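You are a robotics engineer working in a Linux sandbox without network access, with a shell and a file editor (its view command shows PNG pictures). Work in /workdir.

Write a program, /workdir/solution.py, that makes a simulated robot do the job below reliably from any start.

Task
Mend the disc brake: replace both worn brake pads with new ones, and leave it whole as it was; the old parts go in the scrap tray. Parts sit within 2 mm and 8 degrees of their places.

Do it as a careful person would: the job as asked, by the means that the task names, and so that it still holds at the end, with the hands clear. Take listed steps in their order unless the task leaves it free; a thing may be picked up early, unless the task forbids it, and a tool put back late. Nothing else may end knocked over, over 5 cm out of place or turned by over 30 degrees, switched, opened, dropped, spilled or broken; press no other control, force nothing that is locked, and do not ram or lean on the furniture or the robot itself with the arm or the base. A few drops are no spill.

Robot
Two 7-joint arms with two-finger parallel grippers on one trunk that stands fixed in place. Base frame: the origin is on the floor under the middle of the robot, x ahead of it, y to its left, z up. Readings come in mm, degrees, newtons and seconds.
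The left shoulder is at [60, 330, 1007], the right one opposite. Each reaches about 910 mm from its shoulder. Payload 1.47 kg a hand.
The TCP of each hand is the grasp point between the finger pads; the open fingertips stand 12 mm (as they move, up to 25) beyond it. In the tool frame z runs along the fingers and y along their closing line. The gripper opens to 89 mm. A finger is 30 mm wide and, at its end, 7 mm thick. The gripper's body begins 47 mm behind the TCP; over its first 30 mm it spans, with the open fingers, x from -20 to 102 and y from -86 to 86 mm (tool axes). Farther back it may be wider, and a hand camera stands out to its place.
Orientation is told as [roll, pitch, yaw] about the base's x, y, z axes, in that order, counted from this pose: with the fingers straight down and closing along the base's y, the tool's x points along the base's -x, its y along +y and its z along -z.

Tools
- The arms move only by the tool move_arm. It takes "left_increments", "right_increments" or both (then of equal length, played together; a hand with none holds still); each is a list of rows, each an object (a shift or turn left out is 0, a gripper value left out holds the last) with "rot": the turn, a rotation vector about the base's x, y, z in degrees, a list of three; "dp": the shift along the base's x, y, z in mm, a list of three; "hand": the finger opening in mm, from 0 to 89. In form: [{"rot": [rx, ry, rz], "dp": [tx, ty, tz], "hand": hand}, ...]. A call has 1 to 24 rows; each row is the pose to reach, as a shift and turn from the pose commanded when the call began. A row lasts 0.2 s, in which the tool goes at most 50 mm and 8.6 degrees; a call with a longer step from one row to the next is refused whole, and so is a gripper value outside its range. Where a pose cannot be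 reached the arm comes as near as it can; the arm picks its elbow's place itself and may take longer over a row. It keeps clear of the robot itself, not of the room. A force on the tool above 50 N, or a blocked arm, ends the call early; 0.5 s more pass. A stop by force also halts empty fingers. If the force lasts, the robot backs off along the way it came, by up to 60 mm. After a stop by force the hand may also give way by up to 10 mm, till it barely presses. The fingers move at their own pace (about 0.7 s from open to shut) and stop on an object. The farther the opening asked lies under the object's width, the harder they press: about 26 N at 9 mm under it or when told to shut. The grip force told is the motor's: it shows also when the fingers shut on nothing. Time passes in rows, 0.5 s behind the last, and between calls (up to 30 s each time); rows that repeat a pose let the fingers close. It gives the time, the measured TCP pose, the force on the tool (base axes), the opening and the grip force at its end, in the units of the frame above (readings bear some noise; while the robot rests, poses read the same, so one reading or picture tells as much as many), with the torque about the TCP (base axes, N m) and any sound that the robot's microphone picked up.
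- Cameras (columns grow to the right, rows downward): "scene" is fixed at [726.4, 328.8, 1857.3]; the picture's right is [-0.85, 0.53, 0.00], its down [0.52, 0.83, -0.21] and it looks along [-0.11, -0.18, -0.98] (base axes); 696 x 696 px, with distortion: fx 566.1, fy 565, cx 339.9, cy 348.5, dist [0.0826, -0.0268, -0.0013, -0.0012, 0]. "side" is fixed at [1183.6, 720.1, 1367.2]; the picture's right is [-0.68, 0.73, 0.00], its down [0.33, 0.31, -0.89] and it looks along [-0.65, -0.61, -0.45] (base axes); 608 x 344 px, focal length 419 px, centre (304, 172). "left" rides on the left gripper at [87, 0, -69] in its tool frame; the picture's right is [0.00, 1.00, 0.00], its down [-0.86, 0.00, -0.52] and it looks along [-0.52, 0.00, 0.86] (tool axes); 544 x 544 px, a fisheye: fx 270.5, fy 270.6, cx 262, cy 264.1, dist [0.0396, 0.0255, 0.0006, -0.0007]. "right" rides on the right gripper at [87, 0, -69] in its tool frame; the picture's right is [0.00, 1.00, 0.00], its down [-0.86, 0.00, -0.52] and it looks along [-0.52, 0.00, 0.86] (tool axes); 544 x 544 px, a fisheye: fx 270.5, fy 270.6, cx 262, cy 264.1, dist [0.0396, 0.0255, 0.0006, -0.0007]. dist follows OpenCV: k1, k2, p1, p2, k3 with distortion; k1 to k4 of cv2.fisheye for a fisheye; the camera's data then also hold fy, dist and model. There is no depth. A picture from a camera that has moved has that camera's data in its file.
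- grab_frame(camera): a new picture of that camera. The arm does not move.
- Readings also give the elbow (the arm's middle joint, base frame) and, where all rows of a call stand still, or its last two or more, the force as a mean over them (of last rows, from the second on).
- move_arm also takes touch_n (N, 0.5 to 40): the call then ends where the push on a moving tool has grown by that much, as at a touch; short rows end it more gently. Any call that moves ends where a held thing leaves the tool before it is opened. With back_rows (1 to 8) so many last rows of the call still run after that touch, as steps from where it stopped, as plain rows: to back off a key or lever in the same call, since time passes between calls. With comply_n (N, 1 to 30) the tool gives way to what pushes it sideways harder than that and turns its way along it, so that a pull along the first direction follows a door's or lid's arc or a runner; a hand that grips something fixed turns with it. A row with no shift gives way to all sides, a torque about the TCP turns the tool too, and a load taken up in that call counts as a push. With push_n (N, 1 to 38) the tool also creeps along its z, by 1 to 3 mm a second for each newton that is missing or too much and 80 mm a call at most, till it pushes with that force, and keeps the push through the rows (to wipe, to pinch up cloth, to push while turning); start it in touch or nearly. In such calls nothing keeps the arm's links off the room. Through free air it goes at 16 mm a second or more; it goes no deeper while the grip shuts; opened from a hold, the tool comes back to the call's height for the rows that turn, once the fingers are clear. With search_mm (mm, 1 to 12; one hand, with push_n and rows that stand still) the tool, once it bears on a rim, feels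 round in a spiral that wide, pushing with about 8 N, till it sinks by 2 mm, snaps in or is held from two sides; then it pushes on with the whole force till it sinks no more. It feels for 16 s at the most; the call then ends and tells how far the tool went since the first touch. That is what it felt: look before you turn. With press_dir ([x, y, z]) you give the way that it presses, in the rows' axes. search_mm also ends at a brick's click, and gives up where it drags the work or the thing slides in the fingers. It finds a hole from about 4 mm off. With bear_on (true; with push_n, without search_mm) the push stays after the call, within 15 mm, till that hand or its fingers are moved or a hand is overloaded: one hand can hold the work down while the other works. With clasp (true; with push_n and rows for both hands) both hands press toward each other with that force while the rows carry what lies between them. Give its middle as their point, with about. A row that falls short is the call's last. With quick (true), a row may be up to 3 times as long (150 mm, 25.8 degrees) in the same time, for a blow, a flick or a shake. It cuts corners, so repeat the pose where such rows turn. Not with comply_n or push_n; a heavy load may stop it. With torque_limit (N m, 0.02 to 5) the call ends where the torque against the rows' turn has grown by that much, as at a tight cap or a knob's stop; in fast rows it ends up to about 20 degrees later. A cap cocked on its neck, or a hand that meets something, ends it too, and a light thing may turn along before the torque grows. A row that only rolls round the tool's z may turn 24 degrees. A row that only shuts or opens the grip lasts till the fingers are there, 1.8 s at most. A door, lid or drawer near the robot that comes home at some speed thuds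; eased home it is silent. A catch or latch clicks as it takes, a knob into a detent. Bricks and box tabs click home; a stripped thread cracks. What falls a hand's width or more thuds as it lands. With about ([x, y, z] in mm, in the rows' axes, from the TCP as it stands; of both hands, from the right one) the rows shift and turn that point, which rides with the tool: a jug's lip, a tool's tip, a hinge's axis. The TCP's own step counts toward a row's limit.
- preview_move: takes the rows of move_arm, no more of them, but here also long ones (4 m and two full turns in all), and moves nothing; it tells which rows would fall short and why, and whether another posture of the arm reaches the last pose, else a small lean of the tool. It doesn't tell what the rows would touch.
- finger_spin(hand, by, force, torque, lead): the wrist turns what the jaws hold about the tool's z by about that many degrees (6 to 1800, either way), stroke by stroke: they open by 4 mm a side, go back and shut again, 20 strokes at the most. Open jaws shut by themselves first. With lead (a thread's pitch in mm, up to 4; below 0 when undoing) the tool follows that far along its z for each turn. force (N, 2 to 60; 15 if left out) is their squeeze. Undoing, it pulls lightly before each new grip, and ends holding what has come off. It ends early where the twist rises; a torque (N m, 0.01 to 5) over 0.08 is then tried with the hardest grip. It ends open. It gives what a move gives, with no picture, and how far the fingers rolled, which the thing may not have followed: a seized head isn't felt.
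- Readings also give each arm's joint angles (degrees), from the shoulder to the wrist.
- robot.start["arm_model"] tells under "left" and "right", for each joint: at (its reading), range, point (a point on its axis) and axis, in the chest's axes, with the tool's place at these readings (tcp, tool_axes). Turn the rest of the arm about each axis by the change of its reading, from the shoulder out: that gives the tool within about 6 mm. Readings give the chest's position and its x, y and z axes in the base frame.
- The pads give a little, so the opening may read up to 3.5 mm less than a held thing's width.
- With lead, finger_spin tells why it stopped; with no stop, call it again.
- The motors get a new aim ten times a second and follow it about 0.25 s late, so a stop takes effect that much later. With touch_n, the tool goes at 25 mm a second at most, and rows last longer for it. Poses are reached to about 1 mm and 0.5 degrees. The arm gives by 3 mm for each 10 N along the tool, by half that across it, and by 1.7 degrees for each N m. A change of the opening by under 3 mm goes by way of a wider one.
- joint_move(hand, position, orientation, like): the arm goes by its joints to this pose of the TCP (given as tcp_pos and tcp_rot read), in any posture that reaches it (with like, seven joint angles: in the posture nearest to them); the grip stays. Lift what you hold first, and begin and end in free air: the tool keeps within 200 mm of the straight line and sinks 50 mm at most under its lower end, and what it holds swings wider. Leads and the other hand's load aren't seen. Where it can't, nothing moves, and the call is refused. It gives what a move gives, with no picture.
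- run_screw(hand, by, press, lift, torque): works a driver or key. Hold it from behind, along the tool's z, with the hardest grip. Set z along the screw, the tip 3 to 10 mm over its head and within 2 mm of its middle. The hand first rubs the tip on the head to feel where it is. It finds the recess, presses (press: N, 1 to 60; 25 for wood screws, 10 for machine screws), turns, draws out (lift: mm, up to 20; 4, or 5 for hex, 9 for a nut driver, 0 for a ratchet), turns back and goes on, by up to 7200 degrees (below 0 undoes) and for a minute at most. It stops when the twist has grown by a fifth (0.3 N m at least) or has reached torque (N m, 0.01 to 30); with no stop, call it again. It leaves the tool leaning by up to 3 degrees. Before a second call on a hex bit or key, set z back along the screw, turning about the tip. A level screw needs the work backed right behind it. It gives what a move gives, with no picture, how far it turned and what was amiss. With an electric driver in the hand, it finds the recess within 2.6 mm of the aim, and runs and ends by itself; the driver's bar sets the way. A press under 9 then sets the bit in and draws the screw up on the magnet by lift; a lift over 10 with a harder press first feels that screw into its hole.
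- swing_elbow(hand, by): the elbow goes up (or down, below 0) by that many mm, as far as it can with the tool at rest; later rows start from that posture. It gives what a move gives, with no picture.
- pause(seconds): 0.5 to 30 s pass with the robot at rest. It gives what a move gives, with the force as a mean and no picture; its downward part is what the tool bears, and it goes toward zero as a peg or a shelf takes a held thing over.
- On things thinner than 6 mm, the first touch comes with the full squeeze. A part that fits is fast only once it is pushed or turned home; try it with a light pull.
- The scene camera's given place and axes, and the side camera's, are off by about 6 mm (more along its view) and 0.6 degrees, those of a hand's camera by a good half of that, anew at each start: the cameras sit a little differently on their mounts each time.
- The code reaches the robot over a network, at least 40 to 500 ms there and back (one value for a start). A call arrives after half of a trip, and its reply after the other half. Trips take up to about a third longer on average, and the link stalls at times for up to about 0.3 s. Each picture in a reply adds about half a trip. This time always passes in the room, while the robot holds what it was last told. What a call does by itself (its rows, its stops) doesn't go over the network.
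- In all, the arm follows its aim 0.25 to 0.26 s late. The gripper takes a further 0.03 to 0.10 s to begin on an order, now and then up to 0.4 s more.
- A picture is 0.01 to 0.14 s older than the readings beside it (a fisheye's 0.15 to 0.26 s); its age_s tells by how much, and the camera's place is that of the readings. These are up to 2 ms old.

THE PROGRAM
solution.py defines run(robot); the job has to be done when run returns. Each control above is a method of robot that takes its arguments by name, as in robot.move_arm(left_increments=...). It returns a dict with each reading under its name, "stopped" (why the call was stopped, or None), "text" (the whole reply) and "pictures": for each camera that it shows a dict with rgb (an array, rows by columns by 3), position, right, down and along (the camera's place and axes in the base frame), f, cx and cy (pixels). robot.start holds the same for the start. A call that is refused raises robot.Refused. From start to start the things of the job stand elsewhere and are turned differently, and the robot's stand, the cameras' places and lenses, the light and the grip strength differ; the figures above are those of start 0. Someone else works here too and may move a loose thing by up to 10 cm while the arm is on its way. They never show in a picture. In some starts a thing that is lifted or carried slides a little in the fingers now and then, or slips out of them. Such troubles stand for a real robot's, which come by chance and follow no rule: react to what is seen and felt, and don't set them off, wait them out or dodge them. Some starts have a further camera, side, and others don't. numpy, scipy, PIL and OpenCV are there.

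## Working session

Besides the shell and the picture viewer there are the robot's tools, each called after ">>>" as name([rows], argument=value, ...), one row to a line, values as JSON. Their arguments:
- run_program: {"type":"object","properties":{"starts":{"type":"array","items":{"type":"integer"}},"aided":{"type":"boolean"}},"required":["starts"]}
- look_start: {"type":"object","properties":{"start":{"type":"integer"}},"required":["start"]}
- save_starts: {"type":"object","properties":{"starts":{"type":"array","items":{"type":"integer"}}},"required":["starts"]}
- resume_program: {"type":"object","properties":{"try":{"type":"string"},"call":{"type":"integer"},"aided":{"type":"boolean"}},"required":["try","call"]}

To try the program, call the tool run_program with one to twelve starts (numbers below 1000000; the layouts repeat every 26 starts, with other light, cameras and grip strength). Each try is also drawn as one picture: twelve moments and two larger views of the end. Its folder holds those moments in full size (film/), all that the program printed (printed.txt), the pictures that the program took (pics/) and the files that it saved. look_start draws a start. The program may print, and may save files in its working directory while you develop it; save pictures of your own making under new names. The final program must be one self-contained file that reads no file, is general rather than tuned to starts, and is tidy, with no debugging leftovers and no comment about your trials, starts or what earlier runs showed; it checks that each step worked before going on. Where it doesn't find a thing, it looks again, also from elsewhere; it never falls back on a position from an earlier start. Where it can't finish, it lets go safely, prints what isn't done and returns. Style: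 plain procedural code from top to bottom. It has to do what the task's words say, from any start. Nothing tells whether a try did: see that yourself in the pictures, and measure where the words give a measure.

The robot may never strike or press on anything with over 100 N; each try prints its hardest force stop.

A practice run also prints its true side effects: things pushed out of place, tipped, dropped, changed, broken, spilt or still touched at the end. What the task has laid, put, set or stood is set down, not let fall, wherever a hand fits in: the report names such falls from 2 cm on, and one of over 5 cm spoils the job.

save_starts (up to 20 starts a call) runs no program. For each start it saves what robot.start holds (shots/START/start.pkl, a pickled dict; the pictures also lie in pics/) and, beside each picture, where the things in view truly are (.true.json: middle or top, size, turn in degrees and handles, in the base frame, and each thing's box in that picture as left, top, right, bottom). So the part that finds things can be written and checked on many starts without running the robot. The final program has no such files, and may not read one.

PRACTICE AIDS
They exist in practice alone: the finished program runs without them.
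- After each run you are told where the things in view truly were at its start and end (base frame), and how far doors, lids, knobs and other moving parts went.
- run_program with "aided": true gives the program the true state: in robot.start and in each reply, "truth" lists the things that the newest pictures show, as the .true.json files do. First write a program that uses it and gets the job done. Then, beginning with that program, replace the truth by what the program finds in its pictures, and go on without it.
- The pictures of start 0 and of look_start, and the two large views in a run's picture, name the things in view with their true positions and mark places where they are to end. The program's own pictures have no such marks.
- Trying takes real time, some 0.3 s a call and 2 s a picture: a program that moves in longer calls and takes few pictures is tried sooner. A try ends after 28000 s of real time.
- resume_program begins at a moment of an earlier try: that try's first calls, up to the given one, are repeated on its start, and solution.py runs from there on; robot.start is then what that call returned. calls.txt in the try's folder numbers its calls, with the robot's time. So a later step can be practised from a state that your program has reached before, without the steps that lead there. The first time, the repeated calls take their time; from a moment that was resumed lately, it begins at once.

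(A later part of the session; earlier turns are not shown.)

```bash
cd /workdir; ls; wc -l src/*.py; cat mk.sh; cat tail_dbg.py; cat dev.py
```

```text
ba.py
base.py
dev.py
efit.py
kin.py
lib.py
m003.npy
m006.npy
main.py
mk.sh
o0
o1
p0.pkl
p1.pkl
pics
runs
shots
solution.py
src
start0
t1.py
t10.py
t11.py
t12.py
t13.py
t14.py
t15.py
t16.py
t17.py
t18.py
t19.py
t2.py
t20.py
t21.py
t22.py
t23.py
t24.py
t25.py
t26.py
t27.py
t3.py
t4.py
t5.py
t6.py
t7.py
t8.py
t9.py
tail_base.py
tail_collect.py
tail_dbg.py
tail_hand.py
v
  138 src/a_geometry.py
  103 src/b_shapes.py
  112 src/c_arm.py
  155 src/d_move.py
  157 src/e_pictures.py
  157 src/f_find.py
   68 src/g_survey.py
  138 src/h_parts.py
  227 src/i_plan.py
  208 src/j_handle.py
   83 src/k_run.py
 1546 total
#!/bin/bash
cat /workdir/src/[a-y]_*.py > /workdir/main.py


import pickle, time, sys
np.set_printoptions(precision=2,suppress=True,linewidth=200)
LOG=[];TR={}
def _t(): return '%6.1f'%world['readings']['t']
def _B(P):
    return inverse(world['brake'])@P
def _pd(P):
    L=_B(P);return '%s x%s z%s'%(L[:3,3].round(2),L[:3,0].round(2),L[:3,2].round(3))
def _slim(v): return {k:x for k,x in v.items() if k not in('tone','log')}
def _snap(): 
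    import copy
    return copy.deepcopy({k:(v if k!='readings' else {a:b for a,b in v.items() if a!='pictures'}) for k,v in world.items() if k not in('robot','dbg','survey')})
def _wrap(name,after=None,before=None):
    f=globals()[name]
    def g(*a,**k):
        if before: before(*a,**k)
        t0=time.process_time();r=f(*a,**k)
        if after: after(r,time.process_time()-t0,*a,**k)
        return r
    globals()[name]=g
def _slide(r,dt,hand,target,**k):
    R=world['readings'];heard=[l for l in R['text'].split('\n') if 'heard' in l]
    if 'brake' in world and (not r or heard or 'opening' in k or VERB):
        e=world['brake'][:3,:3].T@(tool_pose(hand)[:3,3]-target[:3,3])
        print(_t(),'   slide',_B(tool_pose(hand))[:3,3],'err',e,'F',(world['brake'][:3,:3].T@R[hand+'_contact_force']).round(1),'w',opening_of(hand),R[hand+'_gripper_force'],{a:round(float(b),1) for a,b in k.items()},str(R['stopped'])[:60] if not r else '',*heard)
VERB=False
_wrap('slide',_slide)
def _gd(name,g):
    gr=PARTS[name]['grips'];T=g['tool']
    k=min([k for k in range(len(gr)) if abs(2*gr[k,3,1]-g['width'])<.01],key=lambda k:length(carry(inverse(T),gr[k,:3,3])-[0,0,20]))
    G=inverse(np.vstack([gr[k,:3],[0,0,0,1]]))@T;c=inverse(G)[:3,3]
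    return 'g%d th%d%s b%.0f a%.0f'%(k,round(np.degrees(np.arctan2(-G[0,2],-G[2,2]))),'f' if G[1,1]<0 else '',tip_length(g['width'])-c[2],c[0])
_wrap('next_transfer',lambda r,dt,name,place,whim:print(_t(),'PLAN',name,'->',r[1]['seat']['place'],r[1]['hand'],_gd(name,r[1]['grasp']),_pd(r[1]['seat']['pose']),'cpu%.0f'%dt))
def _fit(r,dt,name,views,frames,mounting,freedom):
    P=r[0]@mounting
    LOG.append(dict(kind='locate' if all(freedom) else 'hold',name=name,views=[_slim(v) for v in views],pose=P,quality=r[1],world=_snap()))
    if all(freedom): print(_t(),'  locate',name,_pd(P),'q%.2f cpu%.0f'%(r[1],dt))
    else:
        d=difference(np.eye(4),inverse(frames[0])@r[0]);lead=PARTS[name]['lead']
        print(_t(),'  hold',name,d[0][[0,2]],'rot%.1f'%d[1][1],'lead',world['brake'][:3,:3].T@(carry(P,lead)-carry(frames[0]@mounting,lead)),'q%.2f q0 %.2f cpu%.0f'%(r[1],world['dbg'][0],dt))
_wrap('fit_part',_fit)
def _shows(r,dt,name,view,pose):
    LOG.append(dict(kind='shows',name=name,views=[_slim(view)],pose=pose,quality=r,world=_snap()));print(_t(),'  shows',name,'%.2f'%r)
_wrap('shows',_shows)
_wrap('survey',lambda r,dt,v:print(_t(),'SURVEY',world['best hand'],world['brake'][:3,3],[(n,None if world[n] is None else _B(world[n])[:2,3].round()) for n in FINDERS],'cpu%.0f'%dt))
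_run=run
def run(robot):
    try: _run(robot)
    finally:
        pickle.dump(dict(log=LOG,world=_snap(),survey=[_slim(v) for v in world.get('survey',[])]),open('log.pkl','wb'))
import lib, numpy as np, cv2, itertools
from lib import start, frame_true, save, grid, loadpic
np.set_printoptions(precision=2,suppress=True,linewidth=200)
def wire(im,c,boxes,col,scale=1,off=(0,0)):
    for b in boxes:
        for ax in range(3):
            for s in itertools.product((-1,1),repeat=2):
                w=np.zeros((8,3));w[:,ax]=np.linspace(-1,1,8);w[:,[a for a in range(3) if a!=ax]]=s
                P=(w*b[3,:3])@b[:3,:3].T+b[:3,3]
                if ((P-c['position'])@c['along']).min()<10: continue
                uv=(lib.project(c,P)+.5)*scale-.5+off
                if np.abs(uv).max()<5000: cv2.polylines(im,[np.int32(uv*8)],False,col,1,cv2.LINE_AA,3)
import main as M
def oldview(path,tool=None,opening=89):
    c=loadpic(path); cam=c.get('camera') or path.split('_')[-1][:-4]
    g=M.shift(*c['position']); g[:3,:3]=M.Rotation.from_matrix(np.stack([c['right'],c['down'],c['along']],1)).as_matrix()
    t=g@M.inverse(CAM)
    M.tool_pose=lambda h:t; M.opening_of=lambda h:opening
    return M.make_view(cam,c)
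CAM=M.shift(87.,0,-69); CAM[:3,:3]=M.Rotation.from_matrix(np.array([[0,1,0],[-0.856,0,-0.517],[-0.517,0,0.856]]).T).as_matrix()
def asdict(v):
    e=M.eye_pose(v); c=dict(v); c['position']=e[:3,3]; c['right'],c['down'],c['along']=e[:3,:3].T; return c
def closeup(v,target,mm=70,size=480,boxes=(),others=None,gamma=0.6,wires=(),text=None):
    c=asdict(v); target=np.array(target,float); d=np.linalg.norm(c['position']-target)
    w=lib.virt(c,target,-c['down'],size*d/mm,(size,size)); im=(255*(w['rgb']/255.)**gamma).astype(np.uint8)
    for b in boxes:
        i,wh,ax=M.outer_edges(b); P=M.box_points(b,i,wh)
        P=P[M.outline(v,b,P,b[i,:3,ax],M.join() if others is None else others)[0]]
        for u in lib.project(w,P) if len(P) else []:
            if abs(u).max()<5000: cv2.circle(im,(int(u[0]*8),int(u[1]*8)),int(8*size/400),(255,255,0),-1,cv2.LINE_AA,3)
    for b in wires: wire(im,w,b,(0,255,0))
    if text: cv2.putText(im,text,(3,16),0,0.5,(255,255,255),1,cv2.LINE_AA)
    return im
def boot(s):
    st=start(s);W=M.world;W.clear();W['readings']=st;W['bench']=820.
    chest=M.shift(*st['chest position']);chest[:3,:3]=np.array(st['chest axes']).T;W['chest']=chest
    for h in M.HANDS: W[h]=M.build_arm(st['arm_model'][h],chest)
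    return st
def yawof(T): return np.degrees(np.arctan2(T[1,0],T[0,0]))
def wrap(a,p=360): return (a+p/2)%p-p/2
def alltruth(s):
    d={}
    for k in (s%26,s%26+26):
        if k<46:
            for n,v in frame_true(k)[2].items():
                if len(v)>len(d.get(n,[])): d[n]=v
    return d
import pickle, glob
def loadlog(run):
    L=pickle.load(open(glob.glob(f'/workdir/runs/{run}/log.pkl')[0],'rb'))
    M.world.clear();M.world.update(L['world'])
    for k,vs in L.items():
        if k in('world','truth'): continue
        for v in vs: M.develop(v) if hasattr(M,'develop') else v.update(tone=16*np.sqrt(v['rgb'].astype(np.float32)),log=np.log(cv2.GaussianBlur(v['rgb'].astype(np.float32),(0,0),0.7)+8))
    return L
def truebrake(s):
    O,a,d=frame_true(s%26); return M.shift(*O,820.)@M.turn(M.Z,a)
def logof(s): return loadlog(('013' if s in(0,2,3,4,5,6,7,8,9,10) else '014' if s<18 else '015')+'_start%d'%s)
def truepads(L): return [t for t in L['truth'] if t['name']=='new brake pad'][:2]
def fullworld(s):
    L=logof(s);W=M.world;W['parts']={};rack=W['rack'];M.set_brake(W['brake']);W['rack']=rack
    R={**pickle.load(open('/workdir/p0.pkl','rb')),**pickle.load(open('/workdir/p1.pkl','rb'))}
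    for i,n in enumerate(M.NEW_PADS): W['parts'][n]=R[s,i]
    for h in M.HANDS: W[h]['holds']=None;W[h]['links']=M.build_arm(start(s)['arm_model'][h],W['chest'])['links']
    W['hand']=L['cal'][0]['camera'];W['survey']=L['over'][1:]+L['cal']
    return L
    
def gdesc(name,g):
    gr=M.PARTS[name]['grips'];T=g['tool']
    ks=[k for k in range(len(gr)) if abs(2*gr[k,3,1]-g['width'])<.01]
    k=min(ks,key=lambda k:np.linalg.norm(M.carry(M.inverse(T),gr[k,:3,3])-[0,0,20]))
    G=M.inverse(np.vstack([gr[k,:3],[0,0,0,1]]))@T;c=M.inverse(G)[:3,3]
    return 'g%d th%d%s b%.0f a%.0f'%(k,round(np.degrees(np.arctan2(-G[0,2],-G[2,2]))),'f' if G[1,1]<0 else '',M.tip_length(g['width'])-c[2],c[0])
def truefurniture(L):
    W=M.world
    for t in L['truth']:
        if t['name']=='scrap tray': W['tray']=M.shift(*t['centre'][:2],820.)@M.turn(M.Z,t['yaw'])
def stripped():
    W=M.world
    for n in M.WORN_PADS: W['parts'].pop(n)
    for n in ('pin','spacer'): W['parts'][n]=M.fixture_seats(n,'rack')[0]['pose']
```

```bash
cd /workdir; cat src/a_geometry.py src/b_shapes.py src/c_arm.py
```

```text
"""Mend the disc brake: pin and spacer out, worn pads to the scrap tray, new pads, spacer and pin in.

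Lengths are mm, angles degrees, forces newtons. A pose is a 4x4 matrix. A box is a pose whose last
row holds its half sizes; every solid is a stack of boxes.
"""
import itertools

import cv2
import numpy as np
from scipy.ndimage import gaussian_filter
from scipy.optimize import least_squares
from scipy.sparse.csgraph import dijkstra
from scipy.spatial.transform import Rotation

X, Y, Z = np.eye(3)
HANDS = ("left", "right")
world = {}


class Trouble(Exception):
    """A step did not work."""


# ---------------------------------------------------------------- poses and boxes

def shift(x, y=0.0, z=0.0):
    poses = np.tile(np.eye(4), np.broadcast(x, y, z).shape + (1, 1))
    poses[..., 0, 3], poses[..., 1, 3], poses[..., 2, 3] = x, y, z
    return poses


def turn(axis, degrees=1.0):
    vectors = np.radians(np.asarray(degrees, float))[..., None] * np.asarray(axis, float)
    poses = np.tile(np.eye(4), (vectors.size // 3, 1, 1))
    poses[:, :3, :3] = Rotation.from_rotvec(vectors.reshape(-1, 3)).as_matrix()
    return poses.reshape(vectors.shape[:-1] + (4, 4))


def nudge(values):
    """Pose from three shifts and a rotation vector."""
    values = np.asarray(values, float)
    return shift(values[..., 0], values[..., 1], values[..., 2]) @ turn(values[..., 3:6])


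def inverse(poses):
    return np.linalg.inv(poses)


def carry(pose, points):
    return np.asarray(points, float) @ np.swapaxes(pose[..., :3, :3], -1, -2) + (
        pose[:3, 3] if pose.ndim == 2 else pose[..., None, :3, 3])


def difference(first, second):
    """Shift and rotation vector, in base axes, that lead from the first pose to the second."""
    rotation = second[..., :3, :3] @ np.swapaxes(first[..., :3, :3], -1, -2)
    vector = Rotation.from_matrix(rotation.reshape(-1, 3, 3)).as_rotvec(degrees=True)
    return second[..., :3, 3] - first[..., :3, 3], vector.reshape(rotation.shape[:-1])


def length(vectors):
    return np.linalg.norm(vectors, axis=-1)


def unit(vectors):
    return vectors / (length(vectors)[..., None] + 1e-12)


def combinations(*choices):
    """One array for each list of choices, running through all their combinations."""
    return np.array(list(itertools.product(*choices)), float).T


def solid(*spans):
    """Boxes from rows of (x0, x1, y0, y1, z0, z1)."""
    spans = np.array(spans, float).reshape(-1, 3, 2)
    boxes = shift(*spans.mean(2).T)
    boxes[:, 3, :3] = np.abs(spans[..., 1] - spans[..., 0]) / 2
    return boxes


def placed(poses, boxes):
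    moved = np.empty(np.broadcast_shapes(poses[..., None, :, :].shape, boxes.shape))
    moved[..., :3, :] = poses[..., None, :3, :3] @ boxes[..., :3, :]
    moved[..., :3, 3] += poses[..., None, :3, 3]
    moved[..., 3, :] = boxes[..., 3, :]
    return moved


def grown(boxes, margin):
    boxes = boxes.copy()
    boxes[..., 3, :3] += margin
    return boxes


def join(*solids):
    return np.concatenate([np.empty((0, 4, 4)), *solids])


def clearance(moving, fixed, enough=30.0):
    """Least gap between each of the moving solids and the fixed one, by separating axes."""
    gaps = np.full(len(moving), float(enough))
    local = np.einsum("nkc,mca->nkma", moving[..., :3, 3], fixed[:, :3, :3], optimize=True)
    local -= np.einsum("mc,mca->ma", fixed[:, :3, 3], fixed[:, :3, :3])
    apart = length(np.maximum(np.abs(local) - fixed[:, 3, :3], 0))
    n, k, m = np.nonzero(apart < length(moving[..., 3, :3])[..., None] + enough)
    t, ha, hb = local[n, k, m], fixed[m, 3, :3], moving[n, k, 3, :3]
    R = np.swapaxes(fixed[m, :3, :3], 1, 2) @ moving[n, k, :3, :3]
    A = np.abs(R)
    best = (np.abs(t) - ha - (A * hb[:, None]).sum(2)).max(1)
    best = np.maximum(best, (np.abs((t[..., None] * R).sum(1)) - hb - (A * ha[..., None]).sum(1)).max(1))
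    near = best < enough
    n, t, ha, hb, R, A, best = (a[near] for a in (n, t, ha, hb, R, A, best))
    one, two = [1, 2, 0], [2, 0, 1]
    across = (np.abs(t[:, two, None] * R[:, one] - t[:, one, None] * R[:, two])
              - ha[:, one, None] * A[:, two] - ha[:, two, None] * A[:, one]
              - hb[:, None, one] * A[:, :, two] - hb[:, None, two] * A[:, :, one])
    across = np.where(A < 0.999, across / np.sqrt(np.maximum(1 - R * R, 1e-6)), -np.inf)
    np.minimum.at(gaps, n, np.maximum(best, across.max((1, 2), initial=-np.inf)))
    return gaps


def trace(origins, directions, boxes):
    """Where each ray enters and leaves each box, in lengths of its direction."""
    enter, leave = -np.inf, np.inf
    for k in range(3):
        axis, half = boxes[:, :3, k], boxes[:, 3, k]
        start = origins @ axis.T - (boxes[:, :3, 3] * axis).sum(1)
        rate = 1 / (directions @ axis.T + 1e-9)
        middle, spread = -start * rate, half * np.abs(rate)
        enter, leave = np.maximum(enter, middle - spread), np.minimum(leave, middle + spread)
    return enter, leave


def hidden(points, eye, boxes):
    enter, leave = trace(points, eye - points, grown(boxes, -0.15))
    return ((enter < leave) & (leave > 0) & (enter < 1)).any(-1)


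# ---------------------------------------------------------------- what the things look like
# The brake's x is the way the pin goes in.

def rod(start, end, radius):
    return join(*placed(turn(X, [0, 45, 90, 135]), solid((start, end, -radius, radius, -0.41 * radius, 0.41 * radius))))


def spots(spacing, *spans):
    """Points spread evenly through the spans."""
    points = []
    for span in np.array(spans, float).reshape(-1, 3, 2):
        counts = np.maximum(np.round((span[:, 1] - span[:, 0]) / spacing), 1)
        points.append(combinations(*[low + (np.arange(n) + 0.5) / n * (high - low) for (low, high), n in zip(span, counts)]).T)
    return np.concatenate(points)


def pattern(*patches):
    """Points and their colours from pairs of a colour and its points."""
    return (np.concatenate([points for _, points in patches]),
            np.concatenate([np.tile(np.log(np.array(colour) + 8.0), (len(points), 1)) for colour, points in patches]))


def around(x, y, width):
    return [(-x - width, x + width, y, y + width, 0, 0), (-x - width, x + width, -y - width, -y, 0, 0),
            (x, x + width, -y, y, 0, 0), (-x - width, -x, -y, y, 0, 0)]


BENCH_HEIGHT = 820.0
TALLEST, CLUTTER = 275.0, 32.0
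WOOD, GREY, RED, NAVY = (190, 155, 110), (100, 100, 105), (210, 50, 45), (55, 75, 115)
YELLOW, GREEN, PAPER, WHITE = (195, 150, 30), (35, 85, 30), (195, 180, 160), (235, 230, 225)

BRAKE = join(*placed(shift(0.0, np.array([-40, 40])) @ turn(Y, -90), rod(8, 70, 8.5)),
             solid((-35, 35, -65, 65, 0, 8), (6.5, 20.5, -27.5, 27.5, 63, 88), (-20.5, -6.5, -27.5, 27.5, 63, 88),
                   (-9, 9, 17.5, 50, 63, 88), (-9, 9, -50, -17.5, 63, 88),
                   (6.5, 18, -5.7, 5.7, 88, 101), (-18, -6.5, -5.7, 5.7, 88, 101)))
RACK = solid((-154, 24, -44, 44, 0, 8),
             (-90, -86, -19.5, 19.5, 8, 19), (-81.2, -77.2, -19.5, 19.5, 8, 23.2),
             (-46, -42, -19.5, 19.5, 8, 19), (-37.2, -33.2, -19.5, 19.5, 8, 23.2),
             (-1, 3, -17.6, 17.6, 8, 27), (6.6, 10.6, -17.6, 17.6, 8, 27),
             (-142, -136.3, -11.7, 11.7, 8, 15.4), (-142, -136.3, 6.3, 11.7, 15, 18.2), (-142, -136.3, -11.7, -6.3, 15, 18.2),
             (-120, -114.3, -11.7, 11.7, 8, 19), (-120, -114.3, 2.4, 8, 19, 22.4), (-120, -114.3, -8, -2.4, 19, 22.4))
RACK_BESIDE_BRAKE = shift(0.0, -125.0)
BOLTS = {"brake": combinations((-27, 27), (-57, 57), [8.3]).T, "rack": combinations((-147, 17), (-37, 37), [8.3]).T}
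TRAY = solid((-55, 55, -40, 40, 0, 4), (-55, 55, 37, 40, 0, 30), (-55, 55, -40, -37, 0, 30),
             (52, 55, -40, 40, 0, 30), (-55, -52, -40, 40, 0, 30))
TRAY_LOOKS = solid((-55, 55, -37, 37, 0, 30), (-52, 52, -40, 40, 0, 30))
BOARD = shift(0.0, 0.0, 3.0) @ turn(X, -30)
LEAFLET = join(placed(BOARD, solid((-218, 218, -8, 14, 0, 312))), solid((-215, 215, -5, 198, 0, 5), (-160, 160, 110, 198, 0, 190)))
BOTTLE = placed(turn(Y, -90), join(rod(0, 165, 44), rod(165, 228, 68)))
FURNITURE = {"brake": BRAKE, "rack": RACK, "tray": TRAY, "leaflet": LEAFLET, "bottle": BOTTLE}
TRUNK = solid((-130, 140, -420, 420, -400, -262), (-80, 20, -45, 45, -262, 600))

BRAKE_PATTERN = pattern((RED, spots(6, (-6, 6, -13, 13, 126, 126))), (NAVY, spots(10, (-33, 33, -62, 62, 8, 8))),
                        (WOOD, spots(12, (-50, -38, -68, 80, 0, 0), (38, 50, -68, 80, 0, 0), (-38, 38, 68, 80, 0, 0))))
RACK_PATTERN = pattern((GREY, spots(10, *around(75, 30, 10)) + [-65, -125, 8]), (WOOD, spots(10, *around(93, 48, 10)) + [-65, -125, 0]))
TRAY_PATTERN = pattern((YELLOW, spots(10, (-52, 52, -37, 37, 4, 4), *np.array(around(50, 35, 4)) + [0, 0, 0, 0, 28, 28])),
                       (WOOD, spots(10, *around(60, 45, 12))))
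BOTTLE_PATTERN = pattern((GREEN, spots(8, (-14, 14, -14, 14, 84, 124), (-8, 8, -8, 8, 124, 150))), (YELLOW, spots(5, (-7, 7, -7, 7, 166, 176))),
                         (WHITE, spots(6, (-9, 9, -9, 9, 198, 220))), (PAPER, spots(16, *around(45, 45, 16)) + [0, 0, 110]))
DRAWINGS = [(-190, -78, 160, 200), (-168, -100, 200, 250), (-52, 52, 20, 55), (-32, 32, 55, 122), (72, 195, 30, 97),
            (-35, 35, 150, 175), (-20, 20, 175, 232), (100, 168, 148, 172), (113, 155, 172, 232),
            (-175, -95, 20, 48), (-160, -108, 48, 100)]
SHEET = spots(16, (-208, 208, 0, 0, 0, 296))
INK = np.array([(SHEET[:, 0] > a) & (SHEET[:, 0] < b) & (SHEET[:, 2] > c) & (SHEET[:, 2] < d) for a, b, c, d in DRAWINGS])
LEAFLET_PATTERN = pattern(((35, 42, 58), carry(BOARD, SHEET[INK[:5].any(0)])), ((105, 105, 108), carry(BOARD, SHEET[INK[5:].any(0)])),
                          (PAPER, carry(BOARD, SHEET[~INK.any(0)])))


def pad(colour, lining):
    plate, head = (0, 1.6, -17, 17, 0, 33), (0, 11.5, -17, 17, 32, 42)
    fins = [(0, 11.5, y - 1, y + 1, 32, 42) for y in np.linspace(-16, 16, 8)]
    grips = join(solid(head), placed(turn(X, 90), solid(*[(2.5, 11.5, 32, 42, y - 6, y + 6) for y in (0, -10, 10)])),
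                 placed(turn(Z, -90), solid((-11, 11, 0, 11.5, 32, 42))), solid((0, 1.6, -17, 17, 18, 30), (-1, 1.6, -17, 17, 4, 16)),
                 placed(turn(X, 90), solid((-1, 1.6, 0, 42, -8, 8))))
    return dict(kind="pad", colour=colour, coloured=2, grain=2.5, grips=grips, lead=(0, 0, 0), rests=(-95, 73),
                boxes=solid(plate, head, (-lining, 0, -14.5, 14.5, 0.5, 17.5)),
                looks=grown(solid(plate, (0, 2.4, -17, 17, 32, 42), *fins), -0.15))


# For each part: the first few of its boxes have its colour, which is sampled by the grain; grips are the blocks that
# the fingers may take across their y, the best first; lead is the point that goes in first, rests the leans about y
# at which the part lies still, and looks the shape whose edges are fitted.
SPACER = solid((-1.4, 1.4, -13, 13, 0, 39), (-7, 7, -14, 14, 38, 52))
PIN = solid((-12, 0, -5.5, 5.5, -5.2, 5.2), (0, 35, -2, 2, -2, 2))
PARTS = {"first new pad": pad("blue", 2.4), "second new pad": pad("blue", 2.4),
         "first worn pad": pad("brown", 1.0), "second worn pad": pad("brown", 1.0),
         "spacer": dict(kind="spacer", colour="red", coloured=2, grain=2.0, lead=(0, 0, 0), rests=(-82, 82), boxes=SPACER,
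                        grips=join(solid((-6, 6, -14, 14, 39, 51)), placed(turn(Z, 90), solid((-11, 11, -7, 7, 39, 51)))),
                        looks=grown(SPACER, -0.15)),
         "pin": dict(kind="pin", colour="yellow", coloured=1, grain=1.5, lead=(33, 0, 0), rests=(6,), boxes=PIN,
                     grips=solid((-12, 0, -5.5, 5.5, -2, 2)), looks=join(rod(-11.8, 0, 5.2), rod(-1, 32, 1.9)))}
NEW_PADS, WORN_PADS = list(PARTS)[:2], list(PARTS)[2:4]

# For each fixture and kind of part: the seated poses, the way out of them, and the steps in which to feel for the opening.
EITHER_WAY = turn(Z, [0, 180])
SEATS = {("brake", "pad"): (EITHER_WAY @ shift(4.5, 0, 70), 45 * Z, (0.55 * X, 0.6 * Y)),
         ("brake", "spacer"): (EITHER_WAY @ shift(0, 0, 74), 42 * Z, (0.5 * X, 0.6 * Y)),
         ("brake", "pin"): (shift([-17.5], 0, 95), -40 * X, (0.6 * Z, 0.6 * Y)),
         ("rack", "pad"): (join(*[shift(x, 0, 8) @ EITHER_WAY @ shift(0.4) for x in (-83.6, -39.6)]), 20 * Z, (0.45 * X, 0 * Y)),
         ("rack", "spacer"): (shift(4.8, 0, 8) @ EITHER_WAY, 24 * Z, (0.45 * X, 0 * Y)),
         ("rack", "pin"): (shift([-133], 0, 21.3), 10 * Z, (0 * X, 0.7 * Y))}

# ---------------------------------------------------------------- the arms

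def tip_length(opening):
    """How far the fingertips stand beyond the TCP."""
    return np.sqrt(55.0 ** 2 - (opening / 2 - 9) ** 2) - 29.7


def gripper(opening, widest=0.0):
    """The hand in the tool frame, fingers first, with the room that they sweep when they open to widest."""
    tip, inner, outer = tip_length(opening), opening / 2, max(opening, widest) / 2
    finger = [(12.5, 7, tip - 11, tip), (15, 7, tip - 11, tip - 2.5), (15, 13, tip - 40, tip - 11), (15, 15, -47, tip - 40)]
    knuckle = placed(shift(0, outer + 22, tip - 65.5) @ turn(X, -38), solid((-7, 7, -24, 24, -16, 16)))
    return join(solid(*[(-x, x, side * inner, side * (outer + y), z0, z1) for x, y, z0, z1 in finger for side in (-1, 1)]),
                *placed(EITHER_WAY, knuckle),
                solid((-20, 27, -52, 52, -62, -46), (-29, 32, -53, 53, -90, -62), (-38, 38, -52, 52, -160, -90),
                      (-48, 48, -48, 48, -300, -150), (-58, -28, -20, 20, -120, -79),
                      (70, 111, -22, 22, -97, -60), (34, 85, -16, 16, -125, -85)))


def link(start, end, across, half_width, half_depth, overhang):
    along = unit(end - start)
    across = unit(across - along * (across @ along))
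    box = shift(*(start + end) / 2)
    box[:3, :3] = np.stack([along, across, np.cross(along, across)], 1)
    box[3, :3] = length(end - start) / 2 + overhang, half_width, half_depth
    return box


def build_arm(model, chest):
    points, axes = carry(chest, model["point"]), unit(np.array(model["axis"]) @ chest[:3, :3].T)
    twists = np.zeros((7, 4, 4))
    twists[:, :3, :3] = np.cross(np.eye(3), axes[:, None])
    twists[:, :3, 3] = np.cross(points, axes)
    tool = shift(*model["tcp"])
    tool[:3, :3] = Rotation.from_matrix(np.array(model["tool_axes"]).T).as_matrix()
    tool = chest @ tool
    shoulder, elbow, wrist = points[[1, 3, 5]]
    forearm, bend = axes[4] * ((wrist - elbow) @ axes[4]), wrist + 27 * np.sign(shoulder[1]) * axes[5]
    links = np.array([link(shoulder, elbow, axes[3], 105, 70, 50), link(wrist - forearm, wrist - forearm / 2, axes[3], 85, 60, 50),
                      link(bend - forearm / 2, bend, axes[5], 78, 48, 22), link(bend, bend + forearm / 99, axes[5], 78, 24, 44)])
    limits = np.array(model["range"]) + [10, -10]
    limits[3] = 37, 160
    return dict(at=np.array(model["at"]), limits=limits, points=points, axes=axes,
                twists=twists, tool=tool, links=links, mount=np.zeros(6), calibrated=False, holds=None)


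def link_frames(hand, joints):
    arm = world[hand]
    angles = np.radians(joints - arm["at"])[..., None, None]
    frames = np.eye(4) + np.sin(angles) * arm["twists"] + (1 - np.cos(angles)) * (arm["twists"] @ arm["twists"])
    for i in range(1, 7):
        frames[:, i] = frames[:, i - 1] @ frames[:, i]
    return frames


def tool_at(hand, joints):
    return link_frames(hand, joints)[:, 6] @ world[hand]["tool"]


def arm_boxes(hand, joints):
    frames = link_frames(hand, joints)[:, [2, 3, 4, 4]]
    return placed(frames, world[hand]["links"][:, None])[:, :, 0]


def solve(hand, targets, joints, steps, level_elbow=0):
    """Joint angles for the targets, by least change from those given, and whether each is reached within limits.

    During the first level_elbow steps the elbow is drawn up over the line from shoulder to wrist.
    """
    arm, joints = world[hand], np.array(joints, float)
    for step in range(steps + 1):
        frames = link_frames(hand, joints)
        tools = frames[:, 6] @ arm["tool"]
        offset, twist = difference(tools, targets)
        error = np.hstack([offset, 200 * np.radians(twist)])
        if step == steps:
            break
        axes = (frames[..., :3, :3] @ arm["axes"][..., None])[..., 0]
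        points = (frames[..., :3, :3] @ arm["points"][..., None])[..., 0] + frames[..., :3, 3]
        rates = np.concatenate([np.cross(axes, tools[:, None, :3, 3] - points), 200 * axes], 2)
        wish = -np.radians(joints) * np.eye(7)[2] * (step < level_elbow)
        error -= (wish[..., None] * rates).sum(1)
        gram = np.swapaxes(rates, 1, 2) @ rates + 60 * np.eye(6)
        change = np.degrees(wish + (rates @ np.linalg.solve(gram, error[..., None]))[..., 0])
        joints += change * np.minimum(1, 25 / (np.abs(change).max(1, keepdims=True) + 1e-9))
        if step < level_elbow:
            joints[:, 6] = (joints[:, 6] + 180) % 360 - 180
    return joints, (length(error) < 0.5) & (limit_margin(hand, joints) > 0)


def limit_margin(hand, joints):
    low, high = world[hand]["limits"].T
    return np.minimum(joints - low, high - joints).min(1)


def postures(hand, targets):
    """The elbow-up posture for each tool pose, and whether there is one."""
    arm = world[hand]
    to_wrist = carry(targets, [[0, 0, -247]])[:, 0] - arm["points"][0]
    joints = np.tile([0.0, 10, 0, 90, 0, 70, 0], (len(targets), 1))
    joints[:, 0] = np.degrees(np.arctan2(to_wrist[:, 1], to_wrist[:, 0])) * np.sign(arm["axes"][0, 2])
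    frames = link_frames(hand, joints)[:, 6]
    joints[:, 6] = (difference(frames @ arm["tool"], targets)[1] * (frames[:, :3, :3] @ arm["axes"][6])).sum(1)
    joints, reached = solve(hand, targets, joints, 16, level_elbow=12)
    return joints, reached & (np.abs(joints[:, 2]) < 45) & (np.abs(joints[:, 4]) < 130)


def arm_clearance(hand, joints, load, fixed, enough=30.0):
    """Least gap between the fixed solid and the arm with the load, which is given in the tool frame."""
    return clearance(np.concatenate([arm_boxes(hand, joints), placed(tool_at(hand, joints), load)], 1), fixed, enough)
```

```bash
cd /workdir; cat src/d_move.py src/e_pictures.py
```

```text
# ---------------------------------------------------------------- moving

DOWNWARD = np.diag([-1.0, 1.0, -1.0, 1.0])
FREE_AIR = 10.0


def tool_pose(hand):
    pose = shift(*world["readings"][hand + "_tcp_pos"])
    pose[:3, :3] = Rotation.from_euler("xyz", world["readings"][hand + "_tcp_rot"], degrees=True).as_matrix()
    return pose @ DOWNWARD


def opening_of(hand):
    return world["readings"][hand + "_gripper_width"]


def joints_of(hand):
    return np.array(world["readings"][hand + "_joint angles"], float)


def whole_arm(hand):
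    return join(arm_boxes(hand, joints_of(hand)[None])[0], placed(tool_pose(hand), gripper(opening_of(hand))))


def part_boxes(name):
    return PARTS[name]["boxes"]


def holder_of(name):
    return next((hand for hand in HANDS if world[hand]["holds"] == name), None)


def surroundings(without=()):
    """Everything that is known to be on the bench, and the bench itself."""
    things = [placed(world[name], boxes) for name, boxes in FURNITURE.items()
              if world.get(name) is not None and name not in without]
    things += [placed(pose, part_boxes(name)) for name, pose in world["parts"].items()
               if name not in without and not holder_of(name)]
    return join(solid((-2000, 2000, -2000, 2000, 0, world["bench"])), *things)


def no_go(without=()):
    """What a travelling arm keeps clear of: the known things, the trunk, and the layer in which unknown things may lie."""
    layer = solid((200, 2000, -2000, 2000, 0, world["bench"] + (CLUTTER if world["surveyed"] else TALLEST)))
    return join(surroundings(without), placed(world["chest"], TRUNK), layer)


def other_hand(hand):
    return HANDS[1 - HANDS.index(hand)]


def obstacles(hand):
    return join(no_go(), grown(whole_arm(other_hand(hand)), 25))


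def load_of(hand):
    """The hand and what it holds, in the tool frame."""
    name = world[hand]["holds"]
    return join(gripper(opening_of(hand)), placed(inverse(world[hand]["grasp"]["tool"]), part_boxes(name)) if name else join())


def note(reply, hand, aim):
    """Keep a reply's readings and the pose that the hand is now told to hold. True if the move ran to its end."""
    world["readings"] = reply
    world[hand]["aim"] = tool_pose(hand) if reply["stopped"] else aim
    return not reply["stopped"]


def slide(hand, target, step=25.0, opening=None, rest=2, **options):
    """Move the tool straight to the target, step mm a row, and rest there. True if nothing stopped it."""
    while True:
        start = world[hand]["aim"]
        offset, twist = difference(start, target)
        count = int(max(1, np.ceil(length(offset) / step), np.ceil(length(twist) / 5)))
        shares = (np.minimum(np.arange(1, count + rest + 1), count) / count)[:24]
        rows = [{"dp": (share * offset).tolist(), "rot": (share * twist).tolist()} for share in shares]
        if opening is not None:
            rows = [dict(row, hand=float(opening)) for row in rows]
        aim = shift(*start[:3, 3] + shares[-1] * offset) @ turn(shares[-1] * twist) @ shift(*-start[:3, 3]) @ start
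        if not note(world["robot"].move_arm(**{hand + "_increments": rows}, **options), hand, aim):
            return False
        if shares[-1] == 1:
            return True


def set_opening(hand, opening):
    slide(hand, world[hand]["aim"], opening=opening, rest=1)


def hop_is_free(hand, start, end, load, fixed, margin):
    joints = np.linspace(start, end, int(np.abs(end - start) @ [0.9, 0.9, 0.5, 0.7, 0.4, 0.4, 0.2]) + 3)
    path = tool_at(hand, joints)[:, :3, 3]
    if length(path - np.linspace(path[0], path[-1], len(path))).max() > 120 or path[:, 2].min() < min(path[[0, -1], 2]) - 30:
        return False
    return all(arm_clearance(hand, some, load, fixed, margin + 1).min() >= margin for some in (joints[::5], joints))


def route(hand, goal):
    """Postures that lead to the goal posture through free air, staying low; None if there are none."""
    start, load, fixed = joints_of(hand), load_of(hand), obstacles(hand)
    margin = min(FREE_AIR, arm_clearance(hand, np.array([start, goal]), load, fixed).min() - 1.5)
    share, rise, inward, sideways = combinations((0, 0.33, 0.67, 1), (0, 25, 55, 100, 160, 230, 300), (0, 90), (0, -90, 90))
    seeds = start + share[:, None] * (goal - start)
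    tools = tool_at(hand, seeds)
    outward = unit((tools[:, :3, 3] - world[hand]["points"][0]) * [1, 1, 0])
    offsets = rise[:, None] * Z - inward[:, None] * outward + sideways[:, None] * np.cross(Z, outward)
    vias, reached = solve(hand, shift(*offsets.T) @ tools, seeds, 10)
    nodes = np.vstack([start, goal, vias[reached & (arm_clearance(hand, vias, load, fixed) > FREE_AIR + 3)]])
    places = tool_at(hand, nodes)[:, :3, 3]
    costs = length(places[:, None] - places) + np.abs(nodes[:, None] - nodes).max(2) / 2 + 60
    free = set()
    for _ in range(1500):
        before = dijkstra(costs, indices=1, return_predecessors=True)[1]
        if before[0] < 0:
            break
        path = [0]
        while path[-1] != 1:
            path.append(before[path[-1]])
        for a, b in zip(path, path[1:]):
            if (a, b) not in free and not hop_is_free(hand, nodes[a], nodes[b], load, fixed, margin):
                costs[a, b] = costs[b, a] = np.inf
                break
            free.add((a, b))
        else:
            return nodes[path[1:]]
    return None


def travel(hand, goal, pose=None):
    """Bring the arm to the goal posture, whose tool pose may be given more exactly."""
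    path = route(hand, goal)
    if path is None:
        raise Trouble("there is no free way for the %s arm" % hand)
    poses = tool_at(hand, path)
    if pose is not None:
        poses[-1] = pose
    for joints, aim in zip(path, poses):
        angles = Rotation.from_matrix((aim @ DOWNWARD)[:3, :3]).as_euler("xyz", degrees=True)
        try:
            reply = world["robot"].joint_move(hand=hand, position=aim[:3, 3].tolist(), orientation=angles.tolist(),
                                              like=joints.tolist())
        except world["robot"].Refused as refusal:
            raise Trouble("the %s arm refused a move: %s" % (hand, refusal))
        if not note(reply, hand, aim):
            raise Trouble("the %s arm was stopped on its way: %s" % (hand, reply["stopped"]))


def stand_by(hand):
    """Bring the hand up beside its shoulder, out of the other's way."""
    side = np.sign(world[hand]["points"][0, 1])
    pose = shift(*world[hand]["points"][0] + [230, 110 * side, 0]) @ turn(Z, 60 * side) @ DOWNWARD
    pose[2, 3] = world["bench"] + TALLEST + 100
    travel(hand, postures(hand, pose[None])[0][0])


# ---------------------------------------------------------------- pictures

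def make_view(camera, picture):
    place = carry(tool_pose(camera), world[camera]["lens"]) if camera in HANDS else picture["position"]
    view = dict(picture, camera=camera, given=shift(*place))
    axes = np.stack([picture["right"], picture["down"], picture["along"]], 1)
    view["given"][:3, :3] = Rotation.from_matrix(axes).as_matrix()
    view["focal"] = np.array([picture["f"], picture.get("fy", picture["f"])])
    view["centre"] = np.array([picture["cx"], picture["cy"]])
    view["tone"] = 16 * np.sqrt(picture["rgb"].astype(np.float32))
    view["log"] = np.log(cv2.GaussianBlur(picture["rgb"].astype(np.float32), (0, 0), 0.7) + 8)
    view["robot"] = join(*[placed(tool_pose(hand), gripper(opening_of(hand))[:11]) if hand == camera else whole_arm(hand)
                           for hand in HANDS])
    rows, columns = picture["rgb"].shape[:2]
    grid = combinations(range(2, rows, 4), range(2, columns, 4)).T[:, ::-1]
    free = ~covers(view, grid, view["robot"]) & (rays(view, grid) @ view["given"][:3, 2] > 0.42)
    view["free"] = cv2.resize(np.uint8(free).reshape(len(range(2, rows, 4)), -1), (columns, rows), interpolation=cv2.INTER_NEAREST)
    return view


def take_picture(camera):
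    return make_view(camera, world["robot"].grab_frame(camera=camera)["pictures"][camera])


def eye_pose(view, mount=None):
    if view["camera"] not in HANDS:
        return view["given"]
    return view["given"] @ nudge(world[view["camera"]]["mount"] if mount is None else mount)


def fisheye_radius(view, angle):
    return angle * np.polyval([*view["dist"][::-1], 1], angle ** 2)


def project(view, points, mount=None):
    """Pixels of points; those outside the lens's field land far off the picture."""
    local = carry(inverse(eye_pose(view, mount)), points)
    radius = length(local[..., :2])[..., None] + 1e-9
    angle = np.arctan2(radius, local[..., 2:])
    if view.get("model") == "fisheye":
        flat = local[..., :2] / radius * fisheye_radius(view, angle)
    else:
        k1, k2, p1, p2, k3 = view.get("dist", np.zeros(5))
        flat = local[..., :2] / radius * np.tan(np.minimum(angle, 1.05))
        square = (flat ** 2).sum(-1, keepdims=True)
        flat = flat * (np.polyval([k3, k2, k1, 1], square) + 2 * (flat @ [p2, p1])[..., None]) + square * [p2, p1]
        flat = np.where(angle < 1.05, flat, 99.0)
    return flat * view["focal"] + view["centre"]


def rays(view, pixels):
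    flat = (np.asarray(pixels, float) - view["centre"]) / view["focal"]
    if view.get("model") == "fisheye":
        table = np.linspace(0, 1.5, 1500)
        angle = np.interp(length(flat), fisheye_radius(view, table), table)[:, None]
        local = np.hstack([unit(flat) * np.sin(angle), np.cos(angle)])
    else:
        flat = cv2.undistortPoints(flat[:, None], np.eye(3), np.array(view.get("dist", np.zeros(5))))[:, 0]
        local = unit(np.hstack([flat, np.ones((len(flat), 1))]))
    return local @ eye_pose(view)[:3, :3].T


def on_level(view, pixels, height):
    """Where the pixels' rays meet a level plane."""
    eye, directions = eye_pose(view)[:3, 3], rays(view, pixels)
    return eye + directions * (height - eye[2]) / np.minimum(directions[:, 2:], -1e-3)


def inside(view, pixels, border=4):
    return ((pixels > border) & (pixels < np.array(view["rgb"].shape[1::-1]) - 1 - border)).all(-1)


def sample(image, pixels, how=cv2.INTER_LINEAR):
    count = pixels.size // 2
    table = np.resize(pixels.astype(np.float32), (count // 256 + 1, 256, 2)) if count else np.zeros((1, 1, 2), np.float32)
    values = cv2.remap(image, table, None, how, borderMode=cv2.BORDER_REPLICATE)
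    return values.reshape((-1,) + image.shape[2:])[:count].reshape(pixels.shape[:-1] + image.shape[2:])


def box_points(boxes, index, where):
    chosen = boxes[index]
    return (chosen[:, :3, :3] @ (where * chosen[:, 3, :3])[..., None])[..., 0] + chosen[:, :3, 3]


def outer_edges(boxes):
    """Spots along the solid's outer edges: their box, their place in it (-1 to 1) and the edge's axis."""
    index, where, axes = [], [], []
    for k, axis, corner in itertools.product(range(len(boxes)), range(3), itertools.product((-1, 1), repeat=2)):
        count = int(np.clip(boxes[k, 3, axis] * 1.3, 1, 14))
        for along in ((np.arange(count) + 0.5) / count - 0.5) * 1.6:
            index.append(k)
            where.append(np.insert(np.array(corner, float), axis, along))
            axes.append(axis)
    index, where, axes = np.array(index), np.array(where), np.array(axes)
    outer = np.ones(len(index), bool)
    for side in (1, 2):
        step = 0.3 * (np.eye(3)[(axes + side) % 3] - np.eye(3)[(axes - side) % 3])
        beside = box_points(boxes, index, where * (1 + step / boxes[index, 3, :3]))
        local = np.einsum("nmc,mca->nma", beside[:, None] - boxes[:, :3, 3], boxes[:, :3, :3])
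        outer &= ~(np.abs(local) < boxes[:, 3, :3]).all(2).any(1)
    return index[outer], where[outer], axes[outer]


def covers(view, pixels, boxes):
    enter, leave = trace(eye_pose(view)[:3, 3], rays(view, pixels), boxes)
    return ((enter < leave) & (leave > 0)).any(1)


def outline(view, boxes, points, directions, others):
    """Which of the edge spots lie in sight on the solid's outline, with their pixels and normals."""
    pixels = project(view, points)
    normals = unit(project(view, points + 0.2 * directions) - pixels)[:, ::-1] * [-1, 1]
    shown = inside(view, pixels) & ~hidden(points, eye_pose(view)[:3, 3], join(boxes, others, view["robot"]))
    shown &= covers(view, pixels + 0.3 * normals, boxes) != covers(view, pixels - 0.3 * normals, boxes)
    return np.nonzero(shown)[0], pixels[shown], normals[shown]


def find_edges(view, pixels, normals, reach):
    """The picture's edge within reach of each pixel along its normal, and whether there is one."""
    tangents = normals[:, ::-1] * [-1, 1]
    offsets = np.arange(-reach - 1, reach + 1.01, 0.25)
    lines = pixels[:, None] + normals[:, None] * offsets[:, None]
    profile = sum(sample(view["tone"], lines + side * tangents[:, None], cv2.INTER_CUBIC) for side in (-1, 0, 1)) / 3
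    slope, offsets = length(profile[:, 4:] - profile[:, :-4]), offsets[2:-2]
    best = (slope * np.exp(-0.5 * (offsets / reach) ** 2)).argmax(1)
    peak = slope[np.arange(len(best)), best]
    weights = np.maximum(slope - 0.6 * peak[:, None], 0) * (np.abs(offsets - offsets[best, None]) < 1.3)
    offset = (weights @ offsets) / (weights.sum(1) + 1e-9)
    return pixels + normals * offset[:, None], (peak > 7) & (best > 0) & (best < len(offsets) - 1)


def fit_edges(views, model, values, stiffness, others, reaches=(4, 3, 2, 1.5, 1.5)):
    """Adjust values till the edges of the boxes model(values) lie on those in the pictures.

    Returns the values and the share of the edges in view that were met.
    """
    first = values = np.array(values, float)
    index, where, axes = outer_edges(model(values))
    for reach in reaches:
        boxes, matches, in_view = model(values), [], 0
        points = box_points(boxes, index, where)
        for view in views:
            shown, pixels, normals = outline(view, boxes, points, boxes[index, :3, axes], others)
            pixels, found = find_edges(view, pixels, normals, reach)
            matches.append((view, shown[found], pixels[found], normals[found]))
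            in_view += len(shown)

        def misses(trial):
            spots = box_points(model(trial), index, where)
            return np.concatenate([((project(view, spots[chosen]) - pixels) * normals).sum(1)
                                   for view, chosen, pixels, normals in matches] + [stiffness * (trial - first)])

        result = least_squares(misses, values, loss="cauchy", f_scale=reach / 4, max_nfev=12)
        values = result.x
    return values, (np.abs(result.fun[:-len(values)]) < 0.6).sum() / max(in_view, 40)
```

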